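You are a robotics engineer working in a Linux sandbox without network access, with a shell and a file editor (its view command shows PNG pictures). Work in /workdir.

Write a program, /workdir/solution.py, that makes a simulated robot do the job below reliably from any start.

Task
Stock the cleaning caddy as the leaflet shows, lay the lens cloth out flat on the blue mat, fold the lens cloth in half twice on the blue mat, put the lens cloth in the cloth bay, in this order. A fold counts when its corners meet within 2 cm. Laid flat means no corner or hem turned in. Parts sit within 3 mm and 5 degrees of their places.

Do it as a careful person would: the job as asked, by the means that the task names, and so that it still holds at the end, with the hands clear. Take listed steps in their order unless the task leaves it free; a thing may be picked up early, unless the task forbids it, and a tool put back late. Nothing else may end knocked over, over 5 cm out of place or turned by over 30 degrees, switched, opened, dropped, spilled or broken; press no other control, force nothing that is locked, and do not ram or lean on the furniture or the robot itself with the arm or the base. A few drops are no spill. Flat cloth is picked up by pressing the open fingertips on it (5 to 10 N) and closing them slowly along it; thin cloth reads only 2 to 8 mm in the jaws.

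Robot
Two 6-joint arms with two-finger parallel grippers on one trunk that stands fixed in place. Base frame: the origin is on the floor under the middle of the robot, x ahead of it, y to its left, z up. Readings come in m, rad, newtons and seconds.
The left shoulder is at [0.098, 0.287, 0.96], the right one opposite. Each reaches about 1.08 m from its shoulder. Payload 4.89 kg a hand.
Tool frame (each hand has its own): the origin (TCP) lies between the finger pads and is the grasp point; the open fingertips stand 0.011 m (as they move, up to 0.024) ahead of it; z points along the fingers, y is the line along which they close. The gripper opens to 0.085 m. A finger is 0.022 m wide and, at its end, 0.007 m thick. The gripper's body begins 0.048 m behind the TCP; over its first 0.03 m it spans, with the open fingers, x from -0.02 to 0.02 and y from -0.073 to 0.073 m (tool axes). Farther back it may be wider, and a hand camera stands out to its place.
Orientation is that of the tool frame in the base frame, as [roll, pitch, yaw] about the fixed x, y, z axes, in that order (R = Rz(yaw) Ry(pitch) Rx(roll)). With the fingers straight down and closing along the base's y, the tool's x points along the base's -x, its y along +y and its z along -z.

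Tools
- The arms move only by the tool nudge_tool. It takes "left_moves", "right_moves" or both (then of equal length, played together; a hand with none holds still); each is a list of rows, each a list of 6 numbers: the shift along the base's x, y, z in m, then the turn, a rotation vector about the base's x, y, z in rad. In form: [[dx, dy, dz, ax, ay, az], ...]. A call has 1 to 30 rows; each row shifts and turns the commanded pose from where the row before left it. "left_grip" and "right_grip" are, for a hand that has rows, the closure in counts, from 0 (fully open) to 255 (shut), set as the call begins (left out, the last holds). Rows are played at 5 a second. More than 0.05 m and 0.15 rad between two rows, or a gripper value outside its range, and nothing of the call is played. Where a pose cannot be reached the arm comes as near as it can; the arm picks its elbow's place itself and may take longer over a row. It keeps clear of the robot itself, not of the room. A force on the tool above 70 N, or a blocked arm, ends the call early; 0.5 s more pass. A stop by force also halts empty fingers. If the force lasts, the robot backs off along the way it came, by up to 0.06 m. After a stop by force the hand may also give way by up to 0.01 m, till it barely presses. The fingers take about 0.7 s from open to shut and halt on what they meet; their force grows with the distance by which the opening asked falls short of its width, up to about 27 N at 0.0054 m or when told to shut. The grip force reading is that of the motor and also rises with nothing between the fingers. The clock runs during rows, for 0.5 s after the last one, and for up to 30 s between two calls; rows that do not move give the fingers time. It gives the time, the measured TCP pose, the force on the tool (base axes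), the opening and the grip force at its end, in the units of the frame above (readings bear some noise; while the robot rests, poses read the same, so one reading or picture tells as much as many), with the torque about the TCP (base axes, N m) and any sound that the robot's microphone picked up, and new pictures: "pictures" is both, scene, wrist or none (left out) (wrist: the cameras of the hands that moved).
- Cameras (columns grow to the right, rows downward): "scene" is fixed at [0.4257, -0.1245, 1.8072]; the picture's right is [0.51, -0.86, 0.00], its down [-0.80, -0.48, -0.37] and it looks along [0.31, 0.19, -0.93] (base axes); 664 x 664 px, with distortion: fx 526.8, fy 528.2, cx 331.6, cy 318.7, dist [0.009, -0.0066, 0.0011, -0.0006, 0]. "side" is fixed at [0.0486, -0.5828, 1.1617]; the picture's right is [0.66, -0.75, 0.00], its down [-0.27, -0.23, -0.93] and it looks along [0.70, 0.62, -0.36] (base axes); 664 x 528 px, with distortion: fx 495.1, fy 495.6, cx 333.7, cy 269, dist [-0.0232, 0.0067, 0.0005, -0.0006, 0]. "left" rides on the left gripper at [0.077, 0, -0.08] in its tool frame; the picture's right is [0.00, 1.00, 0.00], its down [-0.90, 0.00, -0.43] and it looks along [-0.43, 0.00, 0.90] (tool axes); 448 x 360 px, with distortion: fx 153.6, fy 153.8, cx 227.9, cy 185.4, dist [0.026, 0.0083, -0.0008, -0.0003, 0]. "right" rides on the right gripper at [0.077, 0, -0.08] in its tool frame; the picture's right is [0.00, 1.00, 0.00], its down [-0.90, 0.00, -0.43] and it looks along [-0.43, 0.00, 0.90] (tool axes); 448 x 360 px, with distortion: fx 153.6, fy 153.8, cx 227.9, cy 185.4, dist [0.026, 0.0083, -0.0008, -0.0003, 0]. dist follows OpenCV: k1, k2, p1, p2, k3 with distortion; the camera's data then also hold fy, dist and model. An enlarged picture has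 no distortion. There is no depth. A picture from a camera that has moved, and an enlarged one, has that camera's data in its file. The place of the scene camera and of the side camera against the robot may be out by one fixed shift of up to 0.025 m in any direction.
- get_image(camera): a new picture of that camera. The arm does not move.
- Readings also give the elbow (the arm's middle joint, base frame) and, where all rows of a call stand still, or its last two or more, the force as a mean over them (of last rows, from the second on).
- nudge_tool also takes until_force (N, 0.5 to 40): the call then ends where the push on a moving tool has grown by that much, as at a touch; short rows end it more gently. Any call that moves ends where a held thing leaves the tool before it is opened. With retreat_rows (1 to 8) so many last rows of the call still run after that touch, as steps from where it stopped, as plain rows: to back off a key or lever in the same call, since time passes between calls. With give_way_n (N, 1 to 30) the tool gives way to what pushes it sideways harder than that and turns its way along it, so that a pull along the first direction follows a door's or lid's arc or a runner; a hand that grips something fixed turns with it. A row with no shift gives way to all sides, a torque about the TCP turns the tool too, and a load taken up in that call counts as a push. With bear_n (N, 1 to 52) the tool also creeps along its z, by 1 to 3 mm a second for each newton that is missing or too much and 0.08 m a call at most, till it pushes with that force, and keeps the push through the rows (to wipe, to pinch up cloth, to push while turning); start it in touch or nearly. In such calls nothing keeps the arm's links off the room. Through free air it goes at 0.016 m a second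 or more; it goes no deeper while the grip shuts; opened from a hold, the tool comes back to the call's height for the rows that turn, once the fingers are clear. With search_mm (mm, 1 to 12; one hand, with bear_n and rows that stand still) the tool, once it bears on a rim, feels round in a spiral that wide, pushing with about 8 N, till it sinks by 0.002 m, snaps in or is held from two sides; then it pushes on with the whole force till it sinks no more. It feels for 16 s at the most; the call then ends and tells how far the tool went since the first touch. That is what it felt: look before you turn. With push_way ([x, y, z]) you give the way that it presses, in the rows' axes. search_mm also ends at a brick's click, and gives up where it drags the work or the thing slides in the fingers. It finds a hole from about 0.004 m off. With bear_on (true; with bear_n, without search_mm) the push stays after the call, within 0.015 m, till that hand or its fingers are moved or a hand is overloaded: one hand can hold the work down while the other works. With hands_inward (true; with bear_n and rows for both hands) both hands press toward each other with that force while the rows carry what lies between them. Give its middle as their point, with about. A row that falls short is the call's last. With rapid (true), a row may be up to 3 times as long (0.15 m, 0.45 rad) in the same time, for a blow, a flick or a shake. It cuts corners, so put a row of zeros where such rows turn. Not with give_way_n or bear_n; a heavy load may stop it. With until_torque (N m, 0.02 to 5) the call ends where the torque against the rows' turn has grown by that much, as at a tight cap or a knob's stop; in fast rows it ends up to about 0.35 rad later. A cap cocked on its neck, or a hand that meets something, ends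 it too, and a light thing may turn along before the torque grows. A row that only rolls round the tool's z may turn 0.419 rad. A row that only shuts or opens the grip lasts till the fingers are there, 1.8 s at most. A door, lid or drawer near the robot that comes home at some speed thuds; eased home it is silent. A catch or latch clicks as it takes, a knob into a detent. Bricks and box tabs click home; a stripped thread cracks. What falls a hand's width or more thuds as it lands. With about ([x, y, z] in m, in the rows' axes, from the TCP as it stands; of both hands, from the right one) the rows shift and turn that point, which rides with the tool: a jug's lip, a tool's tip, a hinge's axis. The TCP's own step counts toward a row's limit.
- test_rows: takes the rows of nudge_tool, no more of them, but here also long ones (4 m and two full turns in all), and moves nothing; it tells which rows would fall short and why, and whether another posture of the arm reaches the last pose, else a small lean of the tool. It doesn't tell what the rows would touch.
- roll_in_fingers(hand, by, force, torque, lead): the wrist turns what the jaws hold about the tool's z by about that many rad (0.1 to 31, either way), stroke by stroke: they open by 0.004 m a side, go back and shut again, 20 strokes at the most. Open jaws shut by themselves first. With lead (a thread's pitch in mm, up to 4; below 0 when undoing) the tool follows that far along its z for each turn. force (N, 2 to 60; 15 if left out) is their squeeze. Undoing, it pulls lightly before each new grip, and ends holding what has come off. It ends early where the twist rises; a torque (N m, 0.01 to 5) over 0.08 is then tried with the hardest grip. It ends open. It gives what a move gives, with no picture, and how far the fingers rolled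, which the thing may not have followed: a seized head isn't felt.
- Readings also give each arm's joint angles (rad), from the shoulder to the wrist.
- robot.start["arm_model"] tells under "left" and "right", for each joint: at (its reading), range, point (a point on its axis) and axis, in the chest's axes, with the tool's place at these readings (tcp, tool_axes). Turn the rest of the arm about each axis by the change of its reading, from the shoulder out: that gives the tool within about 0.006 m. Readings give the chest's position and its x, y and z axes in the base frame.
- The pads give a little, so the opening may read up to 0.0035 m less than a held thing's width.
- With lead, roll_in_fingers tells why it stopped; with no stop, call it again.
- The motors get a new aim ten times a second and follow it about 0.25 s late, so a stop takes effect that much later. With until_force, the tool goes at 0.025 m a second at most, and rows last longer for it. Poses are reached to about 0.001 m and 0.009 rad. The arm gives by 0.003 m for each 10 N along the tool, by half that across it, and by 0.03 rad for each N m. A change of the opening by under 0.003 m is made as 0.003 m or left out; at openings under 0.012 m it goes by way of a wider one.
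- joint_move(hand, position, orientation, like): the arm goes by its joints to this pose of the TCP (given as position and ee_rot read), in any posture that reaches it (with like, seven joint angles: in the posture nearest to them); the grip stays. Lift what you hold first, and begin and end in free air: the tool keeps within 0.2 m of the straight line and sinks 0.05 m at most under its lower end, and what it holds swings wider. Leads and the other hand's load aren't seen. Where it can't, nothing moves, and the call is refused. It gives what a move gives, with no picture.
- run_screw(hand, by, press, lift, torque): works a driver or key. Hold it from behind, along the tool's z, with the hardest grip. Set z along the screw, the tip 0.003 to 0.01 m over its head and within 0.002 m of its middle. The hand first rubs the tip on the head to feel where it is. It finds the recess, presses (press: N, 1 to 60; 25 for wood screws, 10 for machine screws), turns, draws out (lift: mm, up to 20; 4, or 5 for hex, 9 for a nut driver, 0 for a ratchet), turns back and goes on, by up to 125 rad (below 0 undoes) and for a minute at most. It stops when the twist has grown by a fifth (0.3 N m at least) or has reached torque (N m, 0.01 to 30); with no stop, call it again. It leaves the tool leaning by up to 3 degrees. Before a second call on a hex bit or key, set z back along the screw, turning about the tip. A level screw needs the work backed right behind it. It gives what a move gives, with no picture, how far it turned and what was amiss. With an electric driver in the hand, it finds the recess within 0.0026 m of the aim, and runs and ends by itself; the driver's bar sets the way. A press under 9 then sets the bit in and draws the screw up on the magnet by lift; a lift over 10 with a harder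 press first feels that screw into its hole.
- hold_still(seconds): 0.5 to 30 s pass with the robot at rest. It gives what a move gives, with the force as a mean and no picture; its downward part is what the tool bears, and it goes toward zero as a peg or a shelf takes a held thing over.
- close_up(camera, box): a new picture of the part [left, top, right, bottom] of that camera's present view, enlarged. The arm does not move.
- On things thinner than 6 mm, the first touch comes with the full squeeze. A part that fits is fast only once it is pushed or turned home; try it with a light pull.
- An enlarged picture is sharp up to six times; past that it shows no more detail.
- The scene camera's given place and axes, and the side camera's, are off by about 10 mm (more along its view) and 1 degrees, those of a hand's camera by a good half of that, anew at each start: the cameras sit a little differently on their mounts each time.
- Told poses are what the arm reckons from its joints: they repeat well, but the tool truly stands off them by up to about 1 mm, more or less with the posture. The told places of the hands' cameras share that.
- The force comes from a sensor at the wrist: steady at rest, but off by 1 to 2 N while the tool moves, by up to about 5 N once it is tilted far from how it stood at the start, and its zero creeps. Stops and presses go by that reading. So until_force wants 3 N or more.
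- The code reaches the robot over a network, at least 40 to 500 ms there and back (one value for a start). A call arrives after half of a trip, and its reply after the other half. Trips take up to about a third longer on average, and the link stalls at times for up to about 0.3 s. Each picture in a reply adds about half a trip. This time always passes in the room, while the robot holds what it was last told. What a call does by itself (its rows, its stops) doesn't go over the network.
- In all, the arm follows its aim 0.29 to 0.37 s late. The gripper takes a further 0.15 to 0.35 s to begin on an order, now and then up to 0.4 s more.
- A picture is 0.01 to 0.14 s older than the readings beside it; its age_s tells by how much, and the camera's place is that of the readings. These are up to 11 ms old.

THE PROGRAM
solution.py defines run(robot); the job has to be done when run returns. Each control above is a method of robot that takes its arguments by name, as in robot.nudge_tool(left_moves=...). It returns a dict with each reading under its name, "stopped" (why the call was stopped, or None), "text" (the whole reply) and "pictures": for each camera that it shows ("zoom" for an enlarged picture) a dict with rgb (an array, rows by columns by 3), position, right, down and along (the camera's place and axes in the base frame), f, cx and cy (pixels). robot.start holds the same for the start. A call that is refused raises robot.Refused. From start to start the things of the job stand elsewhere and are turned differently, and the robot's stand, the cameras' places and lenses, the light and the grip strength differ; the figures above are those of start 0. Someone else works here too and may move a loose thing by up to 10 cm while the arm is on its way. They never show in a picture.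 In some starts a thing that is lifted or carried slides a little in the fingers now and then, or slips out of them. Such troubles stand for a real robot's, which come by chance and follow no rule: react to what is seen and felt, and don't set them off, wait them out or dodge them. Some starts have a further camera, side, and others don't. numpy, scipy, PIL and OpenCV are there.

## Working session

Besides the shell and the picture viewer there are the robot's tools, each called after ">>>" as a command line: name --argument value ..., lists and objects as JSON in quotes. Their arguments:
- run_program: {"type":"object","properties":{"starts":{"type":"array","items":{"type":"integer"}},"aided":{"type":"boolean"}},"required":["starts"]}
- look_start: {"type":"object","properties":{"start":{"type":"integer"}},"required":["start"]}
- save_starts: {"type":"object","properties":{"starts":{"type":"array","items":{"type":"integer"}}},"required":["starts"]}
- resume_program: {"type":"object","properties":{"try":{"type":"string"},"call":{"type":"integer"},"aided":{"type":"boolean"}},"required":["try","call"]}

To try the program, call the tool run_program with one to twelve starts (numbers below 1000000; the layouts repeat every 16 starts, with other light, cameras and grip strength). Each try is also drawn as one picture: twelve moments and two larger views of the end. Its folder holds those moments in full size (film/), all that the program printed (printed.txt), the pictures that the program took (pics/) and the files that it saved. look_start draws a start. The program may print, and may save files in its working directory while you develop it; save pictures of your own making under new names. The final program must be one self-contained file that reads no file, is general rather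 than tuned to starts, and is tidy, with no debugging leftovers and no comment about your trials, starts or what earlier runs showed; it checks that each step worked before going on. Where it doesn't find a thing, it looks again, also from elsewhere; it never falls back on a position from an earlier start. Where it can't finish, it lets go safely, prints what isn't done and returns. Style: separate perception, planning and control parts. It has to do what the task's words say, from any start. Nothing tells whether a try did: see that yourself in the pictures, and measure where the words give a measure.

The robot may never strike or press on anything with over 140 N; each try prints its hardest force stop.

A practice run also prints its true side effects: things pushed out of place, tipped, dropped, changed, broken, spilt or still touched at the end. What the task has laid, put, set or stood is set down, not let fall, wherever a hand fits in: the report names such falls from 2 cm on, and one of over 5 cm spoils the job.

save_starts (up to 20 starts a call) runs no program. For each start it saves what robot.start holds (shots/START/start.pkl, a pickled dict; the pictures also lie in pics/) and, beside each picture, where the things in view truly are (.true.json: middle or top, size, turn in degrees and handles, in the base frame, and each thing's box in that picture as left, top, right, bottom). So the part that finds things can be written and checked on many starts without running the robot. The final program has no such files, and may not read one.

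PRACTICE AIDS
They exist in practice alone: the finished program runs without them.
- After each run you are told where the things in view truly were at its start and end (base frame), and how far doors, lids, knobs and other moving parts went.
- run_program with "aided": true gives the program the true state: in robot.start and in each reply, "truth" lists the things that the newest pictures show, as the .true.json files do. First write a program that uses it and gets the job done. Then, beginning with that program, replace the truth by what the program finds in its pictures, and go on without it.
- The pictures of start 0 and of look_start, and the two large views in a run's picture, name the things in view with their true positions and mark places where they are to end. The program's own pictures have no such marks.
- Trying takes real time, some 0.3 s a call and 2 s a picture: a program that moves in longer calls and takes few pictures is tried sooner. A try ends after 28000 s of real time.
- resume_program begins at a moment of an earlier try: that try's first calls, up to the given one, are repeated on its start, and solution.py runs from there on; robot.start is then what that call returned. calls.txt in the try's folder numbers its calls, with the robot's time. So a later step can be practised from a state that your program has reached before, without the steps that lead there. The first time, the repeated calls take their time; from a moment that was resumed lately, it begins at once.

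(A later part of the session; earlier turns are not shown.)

>>> run_program --starts '[64,66,67,68,69,70,71,72,73,74,75,76]' --aided true

```text
start 64: the program ran to its end; ended at 434 s after 221 calls; force stops 0; side effects: cc cleaner on the floor; cc rinse on the floor; cc blower on the floor; cc swabs on the floor; cc rinse was dropped, not set down; cc cleaner was dropped, not set down; picture: runs/050_start64/film.png
truly, at the start (base frame, m): cleaning caddy middle [0.836, -0.302, 0.756], turned -15.0 degrees; lens cleaner bottle middle [0.793, 0.25, 0.786], turned 87.0 degrees; rinse bottle middle [0.762, 0.351, 0.786], turned 49.0 degrees; air blower middle [0.714, 0.223, 0.801], turned 127.0 degrees; swab tube middle [0.655, 0.355, 0.782], turned 132.0 degrees; lens brush middle [0.679, 0.546, 0.787], turned -170.0 degrees; loupe middle [0.78, 0.508, 0.767], turned 140.0 degrees; lens tissue pack middle [0.764, 0.445, 0.776], turned -10.0 degrees; lens cloth middle [0.885, 0.273, 0.747], its own corners [[0.877, 0.367, 0.756], [0.86, 0.147, 0.743], [0.894, 0.31, 0.744], [0.891, 0.218, 0.756]], 35% lying open; blue mat top [0.818, -0.025, 0.742], turned -90.0 degrees; cloth bay top [0.819, -0.366, 0.745], turned -15.0 degrees
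truly, at the end (base frame, m): cleaning caddy middle [0.778, -0.405, 0.755], turned -90.0 degrees; lens cleaner bottle middle [0.498, 0.357, 0.018], turned -16.0 degrees; rinse bottle middle [0.275, 0.464, 0.018], turned 73.0 degrees; air blower middle [1.064, 0.109, 0.024], turned -49.0 degrees; swab tube middle [0.635, 0.45, 0.015], turned 104.0 degrees; lens brush middle [0.679, 0.546, 0.787], turned -170.0 degrees; loupe middle [0.78, 0.508, 0.767], turned 140.0 degrees; lens tissue pack middle [0.764, 0.445, 0.776], turned -10.0 degrees; lens cloth middle [0.8, -0.013, 0.746], its own corners [[0.659, -0.181, 0.758], [0.656, 0.116, 0.743], [0.919, 0.131, 0.759], [0.944, -0.137, 0.743]], 91% lying open; blue mat top [0.818, -0.025, 0.742], turned -90.0 degrees; cloth bay top [0.712, -0.405, 0.744], turned -90.0 degrees

start 66: the program ran to its end; ended at 431 s after 241 calls; force stops 0; side effects: cc cleaner on the floor; cc rinse on the floor; cc swabs on the floor; cc loupe on the floor; cc tissue on the floor; cc cloth is still touched; picture: runs/050_start66/film.png
truly, at the start (base frame, m): cleaning caddy middle [0.825, -0.462, 0.755], turned 7.0 degrees; lens cleaner bottle middle [0.737, 0.232, 0.786], turned -125.0 degrees; rinse bottle middle [0.705, 0.131, 0.787], turned -165.0 degrees; air blower middle [0.877, 0.423, 0.801], turned 94.0 degrees; swab tube middle [0.677, 0.19, 0.782], turned 110.0 degrees; lens brush middle [0.914, 0.489, 0.787], turned 180.0 degrees; loupe middle [0.718, 0.394, 0.767], turned -62.0 degrees; lens tissue pack middle [0.818, 0.272, 0.776], turned 48.0 degrees; lens cloth middle [0.956, 0.259, 0.747], its own corners [[0.944, 0.351, 0.756], [0.939, 0.133, 0.741], [0.964, 0.297, 0.744], [0.966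, 0.204, 0.757]], 35% lying open; blue mat top [0.868, -0.075, 0.742], turned -90.0 degrees; cloth bay top [0.834, -0.528, 0.744], turned 7.0 degrees
truly, at the end (base frame, m): cleaning caddy middle [0.827, -0.456, 0.755], turned -89.0 degrees; lens cleaner bottle middle [0.264, 0.279, 0.018], turned 79.0 degrees; rinse bottle middle [0.481, 0.199, 0.046], turned 164.0 degrees; air blower middle [0.877, 0.423, 0.801], turned 94.0 degrees; swab tube middle [1.299, -0.791, 0.015], turned -54.0 degrees; lens brush middle [0.914, 0.489, 0.787], turned 180.0 degrees; loupe middle [0.504, 0.485, 0.021], turned -30.0 degrees; lens tissue pack middle [0.482, 0.323, 0.036], turned 72.0 degrees; lens cloth middle [0.87, -0.068, 0.749], its own corners [[0.708, -0.218, 0.743], [0.739, 0.072, 0.743], [0.997, 0.064, 0.775], [0.991, -0.201, 0.752]], 86% lying open; blue mat top [0.868, -0.075, 0.742], turned -90.0 degrees; cloth bay top [0.761, -0.456, 0.744], turned -89.0 degrees; leaflet middle [1.195, -0.061, 0.873], turned -93.0 degrees

start 67: the program ran to its end; ended at 434 s after 207 calls; force stops 0; side effects: cc cleaner on the floor; cc rinse on the floor; cc blower on the floor; cc swabs on the floor; cc brush on the floor; cc loupe on the floor; picture: runs/050_start67/film.png
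truly, at the start (base frame, m): cleaning caddy middle [0.934, -0.315, 0.757], turned 166.0 degrees; lens cleaner bottle middle [0.828, 0.141, 0.786], turned -151.0 degrees; rinse bottle middle [0.694, 0.27, 0.786], turned 1.0 degrees; air blower middle [0.764, 0.269, 0.801], turned -110.0 degrees; swab tube middle [0.788, 0.378, 0.782], turned 87.0 degrees; lens brush middle [0.679, 0.149, 0.787], turned 100.0 degrees; loupe middle [0.702, 0.395, 0.767], turned -155.0 degrees; lens tissue pack middle [0.75, 0.144, 0.776], turned 6.0 degrees; lens cloth middle [0.969, 0.25, 0.747], its own corners [[0.96, 0.342, 0.756], [0.947, 0.125, 0.742], [0.979, 0.288, 0.744], [0.977, 0.195, 0.757]], 35% lying open; blue mat top [0.868, -0.125, 0.742], turned -90.0 degrees; cloth bay top [0.95, -0.251, 0.747], turned 166.0 degrees
truly, at the end (base frame, m): cleaning caddy middle [0.829, -0.507, 0.755], turned -90.0 degrees; lens cleaner bottle middle [0.366, 0.359, 0.018], turned -146.0 degrees; rinse bottle middle [0.454, 0.35, 0.018], turned -115.0 degrees; air blower middle [0.472, 0.009, 0.024], turned -21.0 degrees; swab tube middle [0.503, 0.567, 0.015], turned -114.0 degrees; lens brush middle [0.075, -0.549, 0.012], turned -91.0 degrees; loupe middle [0.657, 0.475, 0.021], turned -70.0 degrees; lens tissue pack middle [0.51, 0.154, 0.011], turned 34.0 degrees; lens cloth middle [0.841, -0.122, 0.746], its own corners [[0.992, 0.042, 0.746], [0.991, -0.258, 0.743], [0.706, -0.261, 0.756], [0.708, 0.011, 0.743]], 91% lying open; blue mat top [0.868, -0.125, 0.742], turned -90.0 degrees; cloth bay top [0.763, -0.507, 0.744], turned -90.0 degrees; leaflet middle [1.226, -0.242, 0.873], turned -92.0 degrees

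start 68: the program crashed; ended at 242 s after 148 calls; force stops 0; side effects: cc cleaner on the floor; cc rinse on the floor; cc brush on the floor; cc tissue on the floor; picture: runs/050_start68/film.png
truly, at the start (base frame, m): cleaning caddy middle [0.833, -0.379, 0.756], turned -70.0 degrees; lens cleaner bottle middle [0.802, 0.173, 0.786], turned 117.0 degrees; rinse bottle middle [0.692, 0.273, 0.786], turned 37.0 degrees; air blower middle [0.818, 0.427, 0.801], turned -68.0 degrees; swab tube middle [0.656, 0.445, 0.782], turned -152.0 degrees; lens brush middle [0.659, 0.169, 0.787], turned 160.0 degrees; loupe middle [0.727, 0.434, 0.767], turned 180.0 degrees; lens tissue pack middle [0.77, 0.244, 0.776], turned 6.0 degrees; lens cloth middle [0.906, 0.259, 0.747], its own corners [[0.894, 0.351, 0.756], [0.889, 0.133, 0.741], [0.914, 0.297, 0.744], [0.916, 0.204, 0.757]], 35% lying open; blue mat top [0.818, -0.075, 0.742], turned -90.0 degrees; cloth bay top [0.771, -0.402, 0.745], turned -70.0 degrees
truly, at the end (base frame, m): cleaning caddy middle [0.778, -0.456, 0.755], turned -90.0 degrees; lens cleaner bottle middle [0.487, 0.247, 0.018], turned 175.0 degrees; rinse bottle middle [0.487, 0.415, 0.018], turned -10.0 degrees; air blower middle [0.818, 0.427, 0.801], turned -68.0 degrees; swab tube middle [0.656, 0.445, 0.782], turned -152.0 degrees; lens brush middle [0.556, 0.224, 0.012], turned -86.0 degrees; loupe middle [0.727, 0.434, 0.767], turned 180.0 degrees; lens tissue pack middle [0.479, 0.336, 0.028], turned 4.0 degrees; lens cloth middle [0.76, 0.0, 0.749], its own corners [[0.831, -0.063, 0.763], [0.833, -0.068, 0.748], [0.831, -0.076, 0.745], [0.834, -0.064, 0.755]], 27% lying open; blue mat top [0.818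, -0.075, 0.742], turned -90.0 degrees; cloth bay top [0.712, -0.455, 0.744], turned -90.0 degrees
Traceback (most recent call last):
  File "solution.py", line 2659, in run
    for key in PAR.get('rel','bca')*ok: trial(bench,key)
               ~~~~~~~~~~~~~~~~~~~~^~~
TypeError: can't multiply sequence by non-int of type 'numpy.bool'

start 69: the program crashed; ended at 322 s after 160 calls; force stops 1, the hardest at 70 N; side effects: cc rinse on the floor; cc blower on the floor; cc swabs on the floor; cc brush on the floor; cc tissue on the floor; cc blower was dropped, not set down; picture: runs/050_start69/film.png
truly, at the start (base frame, m): cleaning caddy middle [0.792, -0.235, 0.757], turned 150.0 degrees; lens cleaner bottle middle [0.787, 0.214, 0.786], turned 135.0 degrees; rinse bottle middle [0.674, 0.153, 0.786], turned -128.0 degrees; air blower middle [0.704, 0.36, 0.801], turned 109.0 degrees; swab tube middle [0.721, 0.241, 0.782], turned -17.0 degrees; lens brush middle [0.623, 0.247, 0.787], turned -171.0 degrees; loupe middle [0.835, 0.475, 0.767], turned 164.0 degrees; lens tissue pack middle [0.782, 0.373, 0.776], turned 177.0 degrees; lens cloth middle [0.906, 0.259, 0.747], its own corners [[0.894, 0.351, 0.756], [0.889, 0.133, 0.741], [0.914, 0.297, 0.744], [0.916, 0.204, 0.757]], 35% lying open; blue mat top [0.818, -0.075, 0.742], turned -90.0 degrees; cloth bay top [0.825, -0.177, 0.747], turned 150.0 degrees
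truly, at the end (base frame, m): cleaning caddy middle [0.778, -0.456, 0.755], turned -90.0 degrees; lens cleaner bottle middle [0.619, 0.25, 0.758], turned 68.0 degrees; rinse bottle middle [0.364, 0.337, 0.018], turned -138.0 degrees; air blower middle [0.341, 0.502, 0.024], turned 57.0 degrees; swab tube middle [0.391, 0.699, 0.015], turned 13.0 degrees; lens brush middle [0.538, 0.323, 0.012], turned 109.0 degrees; loupe middle [0.835, 0.475, 0.767], turned 164.0 degrees; lens tissue pack middle [0.498, 0.379, 0.011], turned -156.0 degrees; lens cloth middle [0.769, 0.005, 0.748], its own corners [[0.839, -0.062, 0.758], [0.834, -0.068, 0.745], [0.835, -0.077, 0.743], [0.834, -0.066, 0.756]], 28% lying open; blue mat top [0.818, -0.075, 0.742], turned -90.0 degrees; cloth bay top [0.712, -0.456, 0.744], turned -90.0 degrees
Traceback (most recent call last):
  File "solution.py", line 2659, in run
    for key in PAR.get('rel','bca')*ok: trial(bench,key)
               ~~~~~~~~~~~~~~~~~~~~^~~
TypeError: can't multiply sequence by non-int of type 'numpy.bool'

start 70: the program crashed; ended at 303 s after 156 calls; force stops 0; side effects: cc cleaner on the floor; cc rinse on the floor; cc blower on the floor; cc swabs on the floor; cc brush on the floor; cc loupe on the floor; picture: runs/050_start70/film.png
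truly, at the start (base frame, m): cleaning caddy middle [0.843, -0.274, 0.756], turned -172.0 degrees; lens cleaner bottle middle [0.772, 0.504, 0.786], turned 102.0 degrees; rinse bottle middle [0.64, 0.395, 0.786], turned 120.0 degrees; air blower middle [0.745, 0.399, 0.801], turned -9.0 degrees; swab tube middle [0.64, 0.33, 0.782], turned -84.0 degrees; lens brush middle [0.651, 0.464, 0.787], turned 94.0 degrees; loupe middle [0.705, 0.258, 0.767], turned -180.0 degrees; lens tissue pack middle [0.627, 0.246, 0.776], turned 33.0 degrees; lens cloth middle [0.907, 0.359, 0.747], its own corners [[0.894, 0.451, 0.756], [0.889, 0.233, 0.741], [0.914, 0.397, 0.744], [0.916, 0.304, 0.757]], 35% lying open; blue mat top [0.818, 0.025, 0.742], turned -90.0 degrees; cloth bay top [0.834, -0.209, 0.746], turned -172.0 degrees
truly, at the end (base frame, m): cleaning caddy middle [0.778, -0.355, 0.755], turned -90.0 degrees; lens cleaner bottle middle [0.537, 0.692, 0.018], turned 158.0 degrees; rinse bottle middle [0.422, 0.502, 0.018], turned 7.0 degrees; air blower middle [0.321, 0.19, 0.024], turned 15.0 degrees; swab tube middle [0.453, 0.33, 0.015], turned -35.0 degrees; lens brush middle [0.625, 0.324, 0.012], turned -142.0 degrees; loupe middle [0.615, 0.201, 0.021], turned -126.0 degrees; lens tissue pack middle [0.517, 0.266, 0.011], turned 54.0 degrees; lens cloth middle [0.774, 0.002, 0.748], its own corners [[0.84, -0.076, 0.757], [0.834, -0.073, 0.743], [0.837, -0.082, 0.743], [0.836, -0.075, 0.753]], 27% lying open; blue mat top [0.818, 0.025, 0.742], turned -90.0 degrees; cloth bay top [0.712, -0.355, 0.744], turned -90.0 degrees
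Traceback (most recent call last):
  File "solution.py", line 2659, in run
    for key in PAR.get('rel','bca')*ok: trial(bench,key)
               ~~~~~~~~~~~~~~~~~~~~^~~
TypeError: can't multiply sequence by non-int of type 'numpy.bool'

start 71: the program crashed; ended at 282 s after 153 calls; force stops 0; side effects: cc cleaner on the floor; cc rinse on the floor; cc blower on the floor; cc swabs on the floor; cc brush on the floor; cc tissue on the floor; picture: runs/050_start71/film.png
truly, at the start (base frame, m): cleaning caddy middle [0.915, -0.357, 0.757], turned 169.0 degrees; lens cleaner bottle middle [0.714, 0.214, 0.786], turned 21.0 degrees; rinse bottle middle [0.834, 0.274, 0.786], turned -78.0 degrees; air blower middle [0.77, 0.35, 0.801], turned 89.0 degrees; swab tube middle [0.784, 0.2, 0.782], turned -33.0 degrees; lens brush middle [0.663, 0.001, 0.787], turned 158.0 degrees; loupe middle [0.761, 0.423, 0.767], turned 106.0 degrees; lens tissue pack middle [0.781, 0.122, 0.776], turned 124.0 degrees; lens cloth middle [0.956, 0.21, 0.747], its own corners [[0.944, 0.302, 0.756], [0.939, 0.084, 0.741], [0.964, 0.248, 0.744], [0.966, 0.155, 0.757]], 35% lying open; blue mat top [0.868, -0.125, 0.742], turned -90.0 degrees; cloth bay top [0.928, -0.292, 0.746], turned 169.0 degrees
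truly, at the end (base frame, m): cleaning caddy middle [0.828, -0.505, 0.755], turned -90.0 degrees; lens cleaner bottle middle [0.48, 0.264, 0.046], turned 17.0 degrees; rinse bottle middle [0.549, 0.491, 0.018], turned -23.0 degrees; air blower middle [0.657, 0.052, 0.024], turned 93.0 degrees; swab tube middle [0.417, 0.025, 0.015], turned -18.0 degrees; lens brush middle [0.576, 0.072, 0.012], turned -170.0 degrees; loupe middle [0.761, 0.423, 0.767], turned 106.0 degrees; lens tissue pack middle [0.404, 0.572, 0.028], turned -2.0 degrees; lens cloth middle [0.772, -0.022, 0.748], its own corners [[0.845, -0.088, 0.763], [0.844, -0.089, 0.744], [0.843, -0.095, 0.752], [0.842, -0.09, 0.756]], 26% lying open; blue mat top [0.868, -0.125, 0.742], turned -90.0 degrees; cloth bay top [0.762, -0.506, 0.744], turned -90.0 degrees
Traceback (most recent call last):
  File "solution.py", line 2659, in run
    for key in PAR.get('rel','bca')*ok: trial(bench,key)
               ~~~~~~~~~~~~~~~~~~~~^~~
TypeError: can't multiply sequence by non-int of type 'numpy.bool'

start 72: the program ran to its end; ended at 432 s after 213 calls; force stops 0; side effects: cc rinse on the floor; cc blower on the floor; cc swabs on the floor; cc brush on the floor; cc tissue on the floor; picture: runs/050_start72/film.png
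truly, at the start (base frame, m): cleaning caddy middle [0.825, -0.312, 0.757], turned 54.0 degrees; lens cleaner bottle middle [0.688, 0.447, 0.786], turned -2.0 degrees; rinse bottle middle [0.701, 0.133, 0.786], turned -79.0 degrees; air blower middle [0.873, 0.402, 0.801], turned 1.0 degrees; swab tube middle [0.78, 0.204, 0.782], turned -33.0 degrees; lens brush middle [0.675, 0.184, 0.787], turned 79.0 degrees; loupe middle [0.78, 0.476, 0.767], turned -174.0 degrees; lens tissue pack middle [0.653, 0.286, 0.776], turned 173.0 degrees; lens cloth middle [0.906, 0.259, 0.747], its own corners [[0.894, 0.351, 0.756], [0.889, 0.133, 0.741], [0.914, 0.297, 0.744], [0.916, 0.204, 0.757]], 35% lying open; blue mat top [0.818, -0.075, 0.742], turned -90.0 degrees; cloth bay top [0.878, -0.351, 0.745], turned 54.0 degrees
truly, at the end (base frame, m): cleaning caddy middle [0.779, -0.455, 0.755], turned -90.0 degrees; lens cleaner bottle middle [0.688, 0.447, 0.786], turned -2.0 degrees; rinse bottle middle [0.482, 0.182, 0.046], turned -79.0 degrees; air blower middle [-0.016, 0.392, 0.024], turned 106.0 degrees; swab tube middle [0.446, 0.522, 0.015], turned 8.0 degrees; lens brush middle [0.635, 0.5, 0.012], turned 1.0 degrees; loupe middle [0.78, 0.476, 0.767], turned -174.0 degrees; lens tissue pack middle [0.293, 0.126, 0.036], turned 171.0 degrees; lens cloth middle [0.813, -0.071, 0.745], its own corners [[0.681, -0.219, 0.743], [0.681, 0.06, 0.743], [0.956, 0.044, 0.761], [0.943, -0.203, 0.743]], 92% lying open; blue mat top [0.818, -0.075, 0.742], turned -90.0 degrees; cloth bay top [0.713, -0.456, 0.744], turned -90.0 degrees; leaflet middle [1.147, -0.195, 0.873], turned -89.0 degrees

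start 73: the program ran to its end; ended at 433 s after 202 calls; force stops 0; side effects: cc cleaner on the floor; cc rinse on the floor; cc blower on the floor; cc swabs on the floor; cc brush on the floor; cc loupe on the floor; picture: runs/050_start73/film.png
truly, at the start (base frame, m): cleaning caddy middle [0.832, -0.338, 0.756], turned 79.0 degrees; lens cleaner bottle middle [0.714, 0.154, 0.786], turned -172.0 degrees; rinse bottle middle [0.656, 0.18, 0.786], turned 99.0 degrees; air blower middle [0.704, 0.375, 0.801], turned 114.0 degrees; swab tube middle [0.796, 0.314, 0.782], turned -21.0 degrees; lens brush middle [0.729, 0.278, 0.787], turned -1.0 degrees; loupe middle [0.65, 0.258, 0.767], turned -124.0 degrees; lens tissue pack middle [0.787, 0.182, 0.776], turned -29.0 degrees; lens cloth middle [0.958, 0.311, 0.747], its own corners [[0.923, 0.397, 0.756], [0.971, 0.184, 0.743], [0.956, 0.35, 0.744], [0.98, 0.26, 0.757]], 35% lying open; blue mat top [0.818, -0.075, 0.742], turned -90.0 degrees; cloth bay top [0.897, -0.35, 0.745], turned 79.0 degrees
truly, at the end (base frame, m): cleaning caddy middle [0.779, -0.455, 0.755], turned -90.0 degrees; lens cleaner bottle middle [-0.367, -1.861, 0.018], turned 159.0 degrees; rinse bottle middle [0.512, 0.3, 0.018], turned 151.0 degrees; air blower middle [0.475, 0.52, 0.024], turned -179.0 degrees; swab tube middle [0.534, 0.387, 0.015], turned -65.0 degrees; lens brush middle [0.702, 0.449, 0.012], turned 38.0 degrees; loupe middle [0.472, 0.364, 0.027], turned -99.0 degrees; lens tissue pack middle [0.48, 0.232, 0.036], turned -19.0 degrees; lens cloth middle [0.804, -0.071, 0.749], its own corners [[0.68, -0.223, 0.755], [0.942, -0.218, 0.77], [0.943, 0.069, 0.761], [0.667, 0.056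, 0.743]], 91% lying open; blue mat top [0.818, -0.075, 0.742], turned -90.0 degrees; leaflet middle [1.148, -0.102, 0.873], turned -90.0 degrees

start 74: the program crashed; ended at 333 s after 188 calls; force stops 0; side effects: cc cleaner on the floor; cc rinse on the floor; cc swabs on the floor; cc brush on the floor; cc loupe on the floor; cc tissue on the floor; picture: runs/050_start74/film.png
truly, at the start (base frame, m): cleaning caddy middle [0.829, -0.33, 0.756], turned -132.0 degrees; lens cleaner bottle middle [0.659, 0.292, 0.786], turned 146.0 degrees; rinse bottle middle [0.747, 0.395, 0.786], turned -138.0 degrees; air blower middle [0.805, 0.504, 0.801], turned 58.0 degrees; swab tube middle [0.629, 0.368, 0.782], turned -30.0 degrees; lens brush middle [0.763, 0.211, 0.787], turned 160.0 degrees; loupe middle [0.741, 0.322, 0.767], turned 39.0 degrees; lens tissue pack middle [0.661, 0.442, 0.776], turned -64.0 degrees; lens cloth middle [0.887, 0.283, 0.747], its own corners [[0.872, 0.374, 0.756], [0.872, 0.155, 0.747], [0.894, 0.321, 0.744], [0.897, 0.229, 0.756]], 35% lying open; blue mat top [0.818, -0.025, 0.742], turned -90.0 degrees; cloth bay top [0.78, -0.285, 0.746], turned -132.0 degrees
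truly, at the end (base frame, m): cleaning caddy middle [0.779, -0.406, 0.755], turned -90.0 degrees; lens cleaner bottle middle [0.556, 0.32, 0.018], turned -94.0 degrees; rinse bottle middle [0.495, 0.498, 0.018], turned 166.0 degrees; air blower middle [0.805, 0.504, 0.801], turned 58.0 degrees; swab tube middle [0.083, 0.395, 0.015], turned -13.0 degrees; lens brush middle [0.475, 0.292, 0.012], turned -175.0 degrees; loupe middle [0.478, 0.368, 0.027], turned 31.0 degrees; lens tissue pack middle [0.373, 0.712, 0.028], turned 32.0 degrees; lens cloth middle [0.734, 0.006, 0.747], its own corners [[0.581, -0.047, 0.738], [0.576, -0.033, 0.745], [0.87, -0.074, 0.743], [0.869, -0.07, 0.75]], 47% lying open; blue mat top [0.818, -0.025, 0.742], turned -90.0 degrees; cloth bay top [0.713, -0.406, 0.744], turned -90.0 degrees
Traceback (most recent call last):
  File "solution.py", line 2659, in run
    for key in PAR.get('rel','bca')*ok: trial(bench,key)
               ~~~~~~~~~~~~~~~~~~~~^~~
TypeError: can't multiply sequence by non-int of type 'numpy.bool'

start 75: the program ran to its end; ended at 435 s after 199 calls; force stops 0; side effects: cc cleaner on the floor; cc rinse on the floor; cc swabs on the floor; cc brush on the floor; cc tissue on the floor; picture: runs/050_start75/film.png
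truly, at the start (base frame, m): cleaning caddy middle [0.821, -0.416, 0.756], turned -20.0 degrees; lens cleaner bottle middle [0.805, 0.165, 0.786], turned 84.0 degrees; rinse bottle middle [0.823, 0.291, 0.786], turned -26.0 degrees; air blower middle [0.854, 0.445, 0.801], turned -102.0 degrees; swab tube middle [0.762, 0.232, 0.782], turned 131.0 degrees; lens brush middle [0.698, 0.152, 0.787], turned -72.0 degrees; loupe middle [0.755, 0.44, 0.767], turned -32.0 degrees; lens tissue pack middle [0.749, 0.308, 0.776], turned -3.0 degrees; lens cloth middle [0.956, 0.259, 0.747], its own corners [[0.944, 0.351, 0.756], [0.939, 0.133, 0.741], [0.964, 0.297, 0.744], [0.966, 0.204, 0.757]], 35% lying open; blue mat top [0.868, -0.075, 0.742], turned -90.0 degrees; cloth bay top [0.798, -0.478, 0.745], turned -20.0 degrees
truly, at the end (base frame, m): cleaning caddy middle [0.827, -0.456, 0.755], turned -90.0 degrees; lens cleaner bottle middle [0.566, 0.427, 0.018], turned -127.0 degrees; rinse bottle middle [0.256, 0.189, 0.018], turned -53.0 degrees; air blower middle [0.854, 0.445, 0.801], turned -102.0 degrees; swab tube middle [0.53, 0.289, 0.015], turned 108.0 degrees; lens brush middle [0.478, 0.566, 0.012], turned 164.0 degrees; loupe middle [0.755, 0.44, 0.767], turned -32.0 degrees; lens tissue pack middle [0.937, 0.457, 0.011], turned -83.0 degrees; lens cloth middle [0.854, -0.055, 0.746], its own corners [[0.711, -0.219, 0.746], [0.98, -0.187, 0.748], [0.982, 0.091, 0.758], [0.719, 0.073, 0.757]], 89% lying open; blue mat top [0.868, -0.075, 0.742], turned -90.0 degrees; cloth bay top [0.761, -0.456, 0.744], turned -90.0 degrees

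start 76: the program ran to its end; ended at 432 s after 222 calls; force stops 0; side effects: cc cleaner on the floor; cc rinse on the floor; cc blower on the floor; cc swabs on the floor; cc brush on the floor; cc tissue on the floor; picture: runs/050_start76/film.png
truly, at the start (base frame, m): cleaning caddy middle [0.827, -0.33, 0.756], turned 19.0 degrees; lens cleaner bottle middle [0.735, 0.273, 0.786], turned 102.0 degrees; rinse bottle middle [0.644, 0.27, 0.786], turned -166.0 degrees; air blower middle [0.669, 0.445, 0.801], turned 72.0 degrees; swab tube middle [0.622, 0.335, 0.782], turned 141.0 degrees; lens brush middle [0.695, 0.374, 0.787], turned -179.0 degrees; loupe middle [0.676, 0.564, 0.767], turned 49.0 degrees; lens tissue pack middle [0.753, 0.347, 0.776], turned 173.0 degrees; lens cloth middle [0.907, 0.359, 0.747], its own corners [[0.894, 0.451, 0.756], [0.889, 0.233, 0.741], [0.914, 0.397, 0.744], [0.916, 0.304, 0.757]], 35% lying open; blue mat top [0.818, 0.025, 0.742], turned -90.0 degrees; cloth bay top [0.849, -0.392, 0.745], turned 19.0 degrees
truly, at the end (base frame, m): cleaning caddy middle [0.777, -0.355, 0.755], turned -90.0 degrees; lens cleaner bottle middle [0.602, 0.609, 0.018], turned 154.0 degrees; rinse bottle middle [0.441, 0.241, 0.018], turned 154.0 degrees; air blower middle [0.46, 0.143, 0.024], turned 180.0 degrees; swab tube middle [0.932, 0.56, 0.015], turned 112.0 degrees; lens brush middle [0.624, 0.39, 0.012], turned -169.0 degrees; loupe middle [0.676, 0.564, 0.767], turned 49.0 degrees; lens tissue pack middle [0.326, 0.35, 0.028], turned -84.0 degrees; lens cloth middle [0.802, 0.031, 0.746], its own corners [[0.654, -0.124, 0.745], [0.934, -0.109, 0.742], [0.93, 0.173, 0.743], [0.668, 0.165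, 0.743]], 93% lying open; blue mat top [0.818, 0.025, 0.742], turned -90.0 degrees; cloth bay top [0.711, -0.355, 0.744], turned -90.0 degrees; leaflet middle [1.142, 0.103, 0.873], turned -94.0 degrees
```

```bash
cd /workdir; for n in 64 66 67 68 69 70 71 72 73 74 75 76; do echo "== $n"; grep -E '^GAP|VARIANT| r1 | x |TROUB|taut|tail|stopped|RESULT|follow' runs/050_start$n/log.txt | cut -c1-170; done | head -220
```

```text
== 64
VARIANT {'rel': 'bacef'}
[56 76] x spread 0.310 open 0.35 chords [0.038 0.23  0.248 0.229] size [0.226 0.247] flat False
taut 0.290 [0.0025, 0.0022]
[100 177] r1 spread 0.904 open 0.97 chords [0.28  0.285 0.288 0.291] size [0.298 0.32 ] flat False
GAP r1   D-A (-290  -8 -10) C-B (-280 -15   1)
taut 0.287 [0.0022, 0.0036]
[118 215] r1 spread 0.876 open 0.93 chords [0.281 0.286 0.274 0.277] size [0.287 0.299] flat False
GAP r1   D-A (-267  -1   0) C-B (-281   0  13)
taut 0.272 [0.0032, 0.0014]
[136 254] r1 spread 0.806 open 0.86 chords [0.268 0.278 0.254 0.265] size [0.281 0.291] flat False
GAP r1   D-A (-11 282   0) C-B ( -3 264  13)
   [142 266] stopped: stopped in row 1 (left hand): the held thing left the tool; the commanded pose is now the measured o
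taut 0.271 [0.0014, 0.0032]
[154 288] r1 spread 0.870 open 0.92 chords [0.278 0.273 0.25  0.292] size [0.293 0.304] flat False
GAP r1   D-A (-22 283  -9) C-B (  1 287  11)
taut 0.279 [0.0025, 0.0029]
[173 332] r1 spread 0.904 open 0.97 chords [0.286 0.295 0.282 0.274] size [0.296 0.309] flat False
GAP r1   D-A (296  -5  -1) C-B (283  13  10)
taut 0.288 [0.0029, 0.0025]
[191 373] r1 spread 0.885 open 0.94 chords [0.287 0.267 0.27  0.291] size [0.293 0.298] flat False
GAP r1   D-A (292  22  -1) C-B (283   2  14)
taut 0.287 [0.0029, 0.0022]
[209 412] r1 spread 0.895 open 0.96 chords [0.284 0.289 0.279 0.289] size [0.302 0.302] flat False
GAP r1   D-A (289  11 -13) C-B (280   6  10)
   [215 424] stopped: stopped in row 1 (right hand): the held thing left the tool; the commanded pose is now the measured 
TROUBLE time
== 66
VARIANT {'rel': 'cbdaf'}
[60 85] x spread 0.313 open 0.35 chords [0.041 0.231 0.248 0.226] size [0.226 0.248] flat False
taut 0.251 [0.0019, 0.0015]
[112 177] r1 spread 0.875 open 0.94 chords [0.287 0.259 0.293 0.289] size [0.29  0.311] flat False
GAP r1   D-A (-295  -5  -3) C-B (-266 -23   3)
taut 0.281 [0.0015, 0.0028]
[130 211] r1 spread 0.907 open 0.96 chords [0.28  0.293 0.298 0.274] size [0.295 0.305] flat False
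GAP r1   D-A (-301  -4   5) C-B (-284  17  15)
   [136 224] stopped: stopped in row 1 (right hand): the held thing left the tool; the commanded pose is now the measured 
[144 234] r1 spread 0.865 open 0.92 chords [0.27  0.278 0.28  0.283] size [0.298 0.299] flat False
GAP r1   D-A (-282  -8   2) C-B (-266 -14  18)
taut 0.268 [0.0015, 0.0031]
[162 268] r1 spread 0.832 open 0.89 chords [0.276 0.293 0.281 0.265] size [0.282 0.301] flat False
GAP r1   D-A (-286 -22   0) C-B (-277   7  12)
   [169 282] stopped: stopped in row 2 (right hand): the held thing left the tool; the commanded pose is now the measured 
[176 292] r1 spread 0.782 open 0.84 chords [0.263 0.272 0.284 0.268] size [0.286 0.294] flat False
GAP r1   D-A (-288 -18  -7) C-B (-265 -11  14)
taut 0.268 [0.0019, 0.0031]
[194 325] r1 spread 0.832 open 0.89 chords [0.273 0.295 0.282 0.27 ] size [0.287 0.3  ] flat False
GAP r1   D-A (-288 -29   0) C-B (-277   3  10)
taut 0.288 [0.0025, 0.0015]
[212 365] r1 spread 0.872 open 0.93 chords [0.292 0.281 0.294 0.271] size [0.293 0.299] flat False
GAP r1   D-A (-299  10   0) C-B (-295  17   6)
taut 0.274 [0.0019, 0.0025]
[230 402] r1 spread 0.865 open 0.92 chords [0.276 0.274 0.276 0.268] size [0.294 0.3  ] flat False
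GAP r1   D-A (-13 277   0) C-B (  1 265  11)
taut 0.260 [0.0037, 0.0019]
TROUBLE time
== 67
VARIANT {'rel': 'afbcd'}
[68 117] x spread 0.315 open 0.35 chords [0.044 0.232 0.248 0.223] size [0.226 0.249] flat False
taut 0.264 [0.0024, 0.0027]
[124 244] r1 spread 0.873 open 0.93 chords [0.279 0.271 0.294 0.292] size [0.293 0.316] flat False
GAP r1   D-A (-294  13 -15) C-B (-279 -10   1)
taut 0.282 [0.002, 0.0036]
[142 287] r1 spread 0.882 open 0.94 chords [0.279 0.297 0.281 0.277] size [0.288 0.306] flat False
GAP r1   D-A (-283 -23  -6) C-B (-280   7  14)
   [148 300] stopped: stopped in row 1 (right hand): the held thing left the tool; the commanded pose is now the measured 
[156 312] r1 spread 0.875 open 0.92 chords [0.271 0.283 0.273 0.278] size [0.297 0.299] flat False
GAP r1   D-A (-278 -31  -6) C-B (-263 -23  17)
taut 0.278 [0.0016, 0.0032]
[174 354] r1 spread 0.882 open 0.94 chords [0.282 0.296 0.28  0.275] size [0.293 0.305] flat False
GAP r1   D-A (-283 -26  -6) C-B (-284   1  15)
   [181 375] stopped: stopped in row 2 (right hand): the held thing left the tool; the commanded pose is now the measured 
[188 386] r1 spread 0.865 open 0.91 chords [0.267 0.285 0.277 0.277] size [0.29  0.311] flat False
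GAP r1   D-A (-282 -33  -1) C-B (-262 -15  18)
taut 0.268 [0.0024, 0.0036]
[206 427] r1 spread 0.845 open 0.91 chords [0.282 0.295 0.28  0.275] size [0.285 0.309] flat False
GAP r1   D-A (-284 -31  -3) C-B (-285  -3  13)
TROUBLE time
== 68
VARIANT {'rel': 'dbeca'}
[56 74] x spread 0.313 open 0.35 chords [0.042 0.229 0.248 0.225] size [0.226 0.248] flat False
taut 0.286 [0.0024, 0.002]
[104 173] r1 spread 0.932 open 0.98 chords [0.286 0.286 0.294 0.293] size [0.302 0.313] flat True
GAP r1   D-A (-294  -6 -15) C-B (-280 -17   1)
GAP f1   D-A ( -1  -3   4) C-B (  0   5   5)
GAP pull D-A ( -3   1   2) C-B ( -3   1   5)
GAP f2   rel B: C ( -2  -8  -3) D (  1   4   7) A ( -2   5  15) zB 6 max xy 13 xyz 22
RESULT True
== 69
   [14 21] stopped: stopped in row 5 (left hand): the force on the tool passed its limit at 70 N (the readings are from 
   [28 48] stopped: stopped in row 4 (left hand): the held thing left the tool; the commanded pose is now the measured o
VARIANT {'rel': 'ebfgc'}
[72 136] x spread 0.315 open 0.35 chords [0.042 0.233 0.249 0.224] size [0.225 0.249] flat False
taut 0.290 [0.0028, 0.0024]
[116 239] r1 spread 0.925 open 0.98 chords [0.286 0.285 0.294 0.295] size [0.299 0.31 ] flat True
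GAP r1   D-A (-297   1  -7) C-B (-282  -7   0)
GAP f1   D-A (  5  -5   0) C-B ( -1   7  -2)
GAP pull D-A (  2  -5   0) C-B ( -1   8  -2)
GAP f2   rel B: C (  1  -9  -2) D (  0   2  11) A (  5   6  13) zB 3 max xy 16 xyz 22
RESULT True
== 70
VARIANT {'rel': 'fcbha'}
[68 112] x spread 0.314 open 0.35 chords [0.036 0.23  0.249 0.233] size [0.226 0.248] flat False
taut 0.288 [0.0017, 0.0017]
[112 222] r1 spread 0.945 open 1.0 chords [0.297 0.283 0.29  0.295] size [0.304 0.313] flat True
GAP r1   D-A (-292  11  -5) C-B (-299   1  -1)
GAP f1   D-A (  4   1   8) C-B (  1   4   1)
GAP pull D-A (  2   0   0) C-B (  0  -3  -1)
GAP f2   rel B: C (  3  -9   0) D (  2  -2  10) A (  6  -3  14) zB 1 max xy 9 xyz 16
RESULT True
== 71
VARIANT {'rel': 'gbhcd'}
[64 99] x spread 0.313 open 0.35 chords [0.242 0.181 0.073 0.248] size [0.225 0.247] flat False
taut 0.289 [0.0024, 0.0011]
[108 203] r1 spread 0.945 open 1.0 chords [0.299 0.291 0.291 0.293] size [0.303 0.313] flat True
GAP r1   D-A (-293  -2  -4) C-B (-302  -3  -1)
GAP f1   D-A (  8  -2   3) C-B ( -1  -3  10)
GAP pull D-A (  3  -1  -1) C-B ( -2  -5   7)
GAP f2   rel B: C ( -1  -6   8) D ( -2  -1  12) A (  1   1  19) zB 2 max xy 7 xyz 19
RESULT True
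== 72
VARIANT {'rel': 'hbcad', 'again': 1}
[61 86] x spread 0.313 open 0.35 chords [0.039 0.232 0.249 0.228] size [0.225 0.249] flat False
taut 0.289 [0.0023, 0.002]
[109 198] r1 spread 0.937 open 1.0 chords [0.3   0.289 0.295 0.291] size [0.301 0.317] flat True
GAP r1   D-A (-295   3 -12) C-B (-300  -1  -4)
taut 0.285 [0.0016, 0.0035]
[127 238] r1 spread 0.884 open 0.94 chords [0.278 0.299 0.279 0.278] size [0.292 0.305] flat False
GAP r1   D-A (-284 -20  -3) C-B (-284   7  16)
taut 0.289 [0.0023, 0.002]
[145 279] r1 spread 0.853 open 0.9 chords [0.282 0.275 0.267 0.277] size [0.293 0.3  ] flat False
GAP r1   D-A (-279   7   0) C-B (-268   5  11)
taut 0.272 [0.002, 0.0031]
[163 317] r1 spread 0.837 open 0.89 chords [0.281 0.285 0.266 0.27 ] size [0.289 0.299] flat False
GAP r1   D-A (-273 -22  -1) C-B (-282   1  17)
taut 0.285 [0.0023, 0.002]
[181 357] r1 spread 0.893 open 0.94 chords [0.29  0.276 0.291 0.281] size [0.296 0.298] flat False
GAP r1   D-A (-297   5  -3) C-B (-287   3  10)
   [187 369] stopped: stopped in row 1 (right hand): the held thing left the tool; the commanded pose is now the measured 
taut 0.288 [0.0023, 0.0023]
[199 398] r1 spread 0.895 open 0.96 chords [0.261 0.275 0.28  0.287] size [0.295 0.307] flat False
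GAP r1   D-A ( -5 293   0) C-B (-13 277  11)
taut 0.269 [0.0035, 0.0016]
TROUBLE time
== 73
VARIANT {'rec': 1}
   [58 95] stopped: stopped in row 27 (right hand): the held thing left the tool; the commanded pose is now the measured
[82 133] x spread 0.314 open 0.35 chords [0.039 0.232 0.248 0.23 ] size [0.225 0.249] flat False
[95 165] x spread 0.398 open 0.43 chords [0.096 0.259 0.284 0.156] size [0.179 0.302] flat False
tail [ 0.7965 -0.0874  0.7446] 0.31601171256172905
[110 202] x spread 0.346 open 0.39 chords [0.161 0.267 0.272 0.104] size [0.16 0.34] flat False
tail [ 0.6596 -0.1118  0.7446] 0.3488114825427474
[125 240] x spread 0.309 open 0.37 chords [0.141 0.274 0.289 0.084] size [0.146 0.345] flat False
tail [ 0.6818 -0.1099  0.7446] 0.341702513847327
[140 281] x spread 0.388 open 0.45 chords [0.153 0.157 0.377 0.161] size [0.127 0.405] flat False
tail [ 0.6485 -0.1572  0.7446] 0.3950232029186607
[156 317] x spread 0.409 open 0.47 chords [0.29  0.148 0.117 0.382] size [0.2   0.383] flat False
taut 0.259 [0.0028, 0.002]
[173 361] r1 spread 0.776 open 0.82 chords [0.266 0.277 0.275 0.289] size [0.288 0.301] flat False
GAP r1   D-A ( -8 280  -9) C-B (-11 274  17)
taut 0.281 [0.0025, 0.002]
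[191 400] r1 spread 0.912 open 0.96 chords [0.286 0.299 0.274 0.291] size [0.294 0.308] flat False
GAP r1   D-A ( 10 279  -6) C-B (-12 302   2)
taut 0.289 [0.002, 0.0017]
TROUBLE time
== 74
VARIANT {'rec': 1, 'rd': 0.017}
[64 86] x spread 0.311 open 0.35 chords [0.053 0.23  0.248 0.21 ] size [0.225 0.246] flat False
[77 112] x spread 0.270 open 0.3 chords [0.11  0.096 0.32  0.197] size [0.12  0.334] flat False
tail [ 0.8038 -0.0358  0.7453] 0.3158176941423758
[92 142] x spread 0.398 open 0.45 chords [0.121 0.309 0.316 0.127] size [0.16  0.387] flat False
tail [ 0.7481 -0.1001  0.7453] 0.3758451714508929
[108 178] x spread 0.390 open 0.47 chords [0.293 0.166 0.091 0.351] size [0.251 0.298] flat False
taut 0.241 [0.0019, 0.0035]
[125 211] r1 spread 0.717 open 0.79 chords [0.259 0.229 0.299 0.269] size [0.274 0.301] flat False
GAP r1   D-A (237  53   0) C-B (300  -7   6)
taut 0.287 [0.0019, 0.0032]
[143 247] r1 spread 0.899 open 0.96 chords [0.293 0.268 0.281 0.285] size [0.298 0.306] flat False
GAP r1   D-A (296  10  -1) C-B (274  -5   1)
taut 0.289 [0.0029, 0.0016]
[161 282] r1 spread 0.922 open 0.98 chords [0.292 0.294 0.277 0.281] size [0.302 0.304] flat True
GAP r1   D-A (  0 -284  -2) C-B ( 15 -298   3)
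GAP f1   D-A (288 -23  12) C-B (294 -41  -2)
RESULT False
== 75
VARIANT {'rec': 1, 'rd': 0.022, 'ro': 0.056}
[60 100] x spread 0.314 open 0.35 chords [0.041 0.231 0.248 0.227] size [0.226 0.248] flat False
[73 137] x spread 0.301 open 0.33 chords [0.109 0.321 0.185 0.136] size [0.13  0.336] flat False
tail [ 0.8495 -0.0591  0.7444] 0.28892962805375777
[88 174] x spread 0.400 open 0.43 chords [0.183 0.255 0.195 0.225] size [0.148 0.39 ] flat False
tail [ 0.7803 -0.1585  0.7444] 0.3845883743263718
[104 213] x spread 0.406 open 0.48 chords [0.253 0.039 0.226 0.371] size [0.184 0.376] flat False
   [112 234] stopped: stopped in row 9 (right hand): the held thing left the tool; the commanded pose is now the measured 
follow stopped in row 9 (right hand): the held thing left the tool;
[121 257] x spread 0.339 open 0.39 chords [0.168 0.278 0.233 0.164] size [0.136 0.39 ] flat False
[133 287] x spread 0.373 open 0.41 chords [0.206 0.266 0.23  0.164] size [0.158 0.389] flat False
tail [ 0.7322 -0.1347  0.7444] 0.3661194419065489
[149 320] x spread 0.413 open 0.47 chords [0.243 0.053 0.21  0.359] size [0.186 0.361] flat False
taut 0.233 [0.0032, 0.0023]
[166 362] r1 spread 0.777 open 0.83 chords [0.291 0.256 0.26  0.283] size [0.294 0.295] flat False
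GAP r1   D-A ( 19 286  11) C-B (-12 262  -5)
taut 0.287 [0.002, 0.0016]
[184 402] r1 spread 0.878 open 0.93 chords [0.275 0.296 0.264 0.276] size [0.292 0.302] flat False
GAP r1   D-A (  4 279  20) C-B ( -8 288 -10)
   [191 418] stopped: stopped in row 2 (right hand): the held thing left the tool; the commanded pose is now the measured 
[198 429] r1 spread 0.835 open 0.89 chords [0.27  0.275 0.269 0.288] size [0.285 0.302] flat False
GAP r1   D-A (  8 292  11) C-B (  2 278  10)
TROUBLE time
== 76
VARIANT {'rec': 1, 'ha': 0.012}
[64 93] x spread 0.312 open 0.35 chords [0.037 0.228 0.247 0.23 ] size [0.217 0.256] flat False
[77 120] x spread 0.321 open 0.34 chords [0.129 0.279 0.226 0.148] size [0.137 0.347] flat False
tail [0.7027 0.0099 0.7439] 0.3198471451169558
[92 156] x spread 0.365 open 0.41 chords [0.17  0.283 0.286 0.123] size [0.144 0.398] flat False
tail [ 0.7259 -0.0583  0.7439] 0.3856341783329811
[108 188] x spread 0.421 open 0.48 chords [0.26  0.124 0.137 0.376] size [0.179 0.377] flat False
taut 0.248 [0.002, 0.002]
[125 223] r1 spread 0.858 open 0.91 chords [0.277 0.267 0.287 0.296] size [0.293 0.313] flat False
GAP r1   D-A (-30 296  -3) C-B (-12 262 -16)
taut 0.284 [0.0016, 0.0023]
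```

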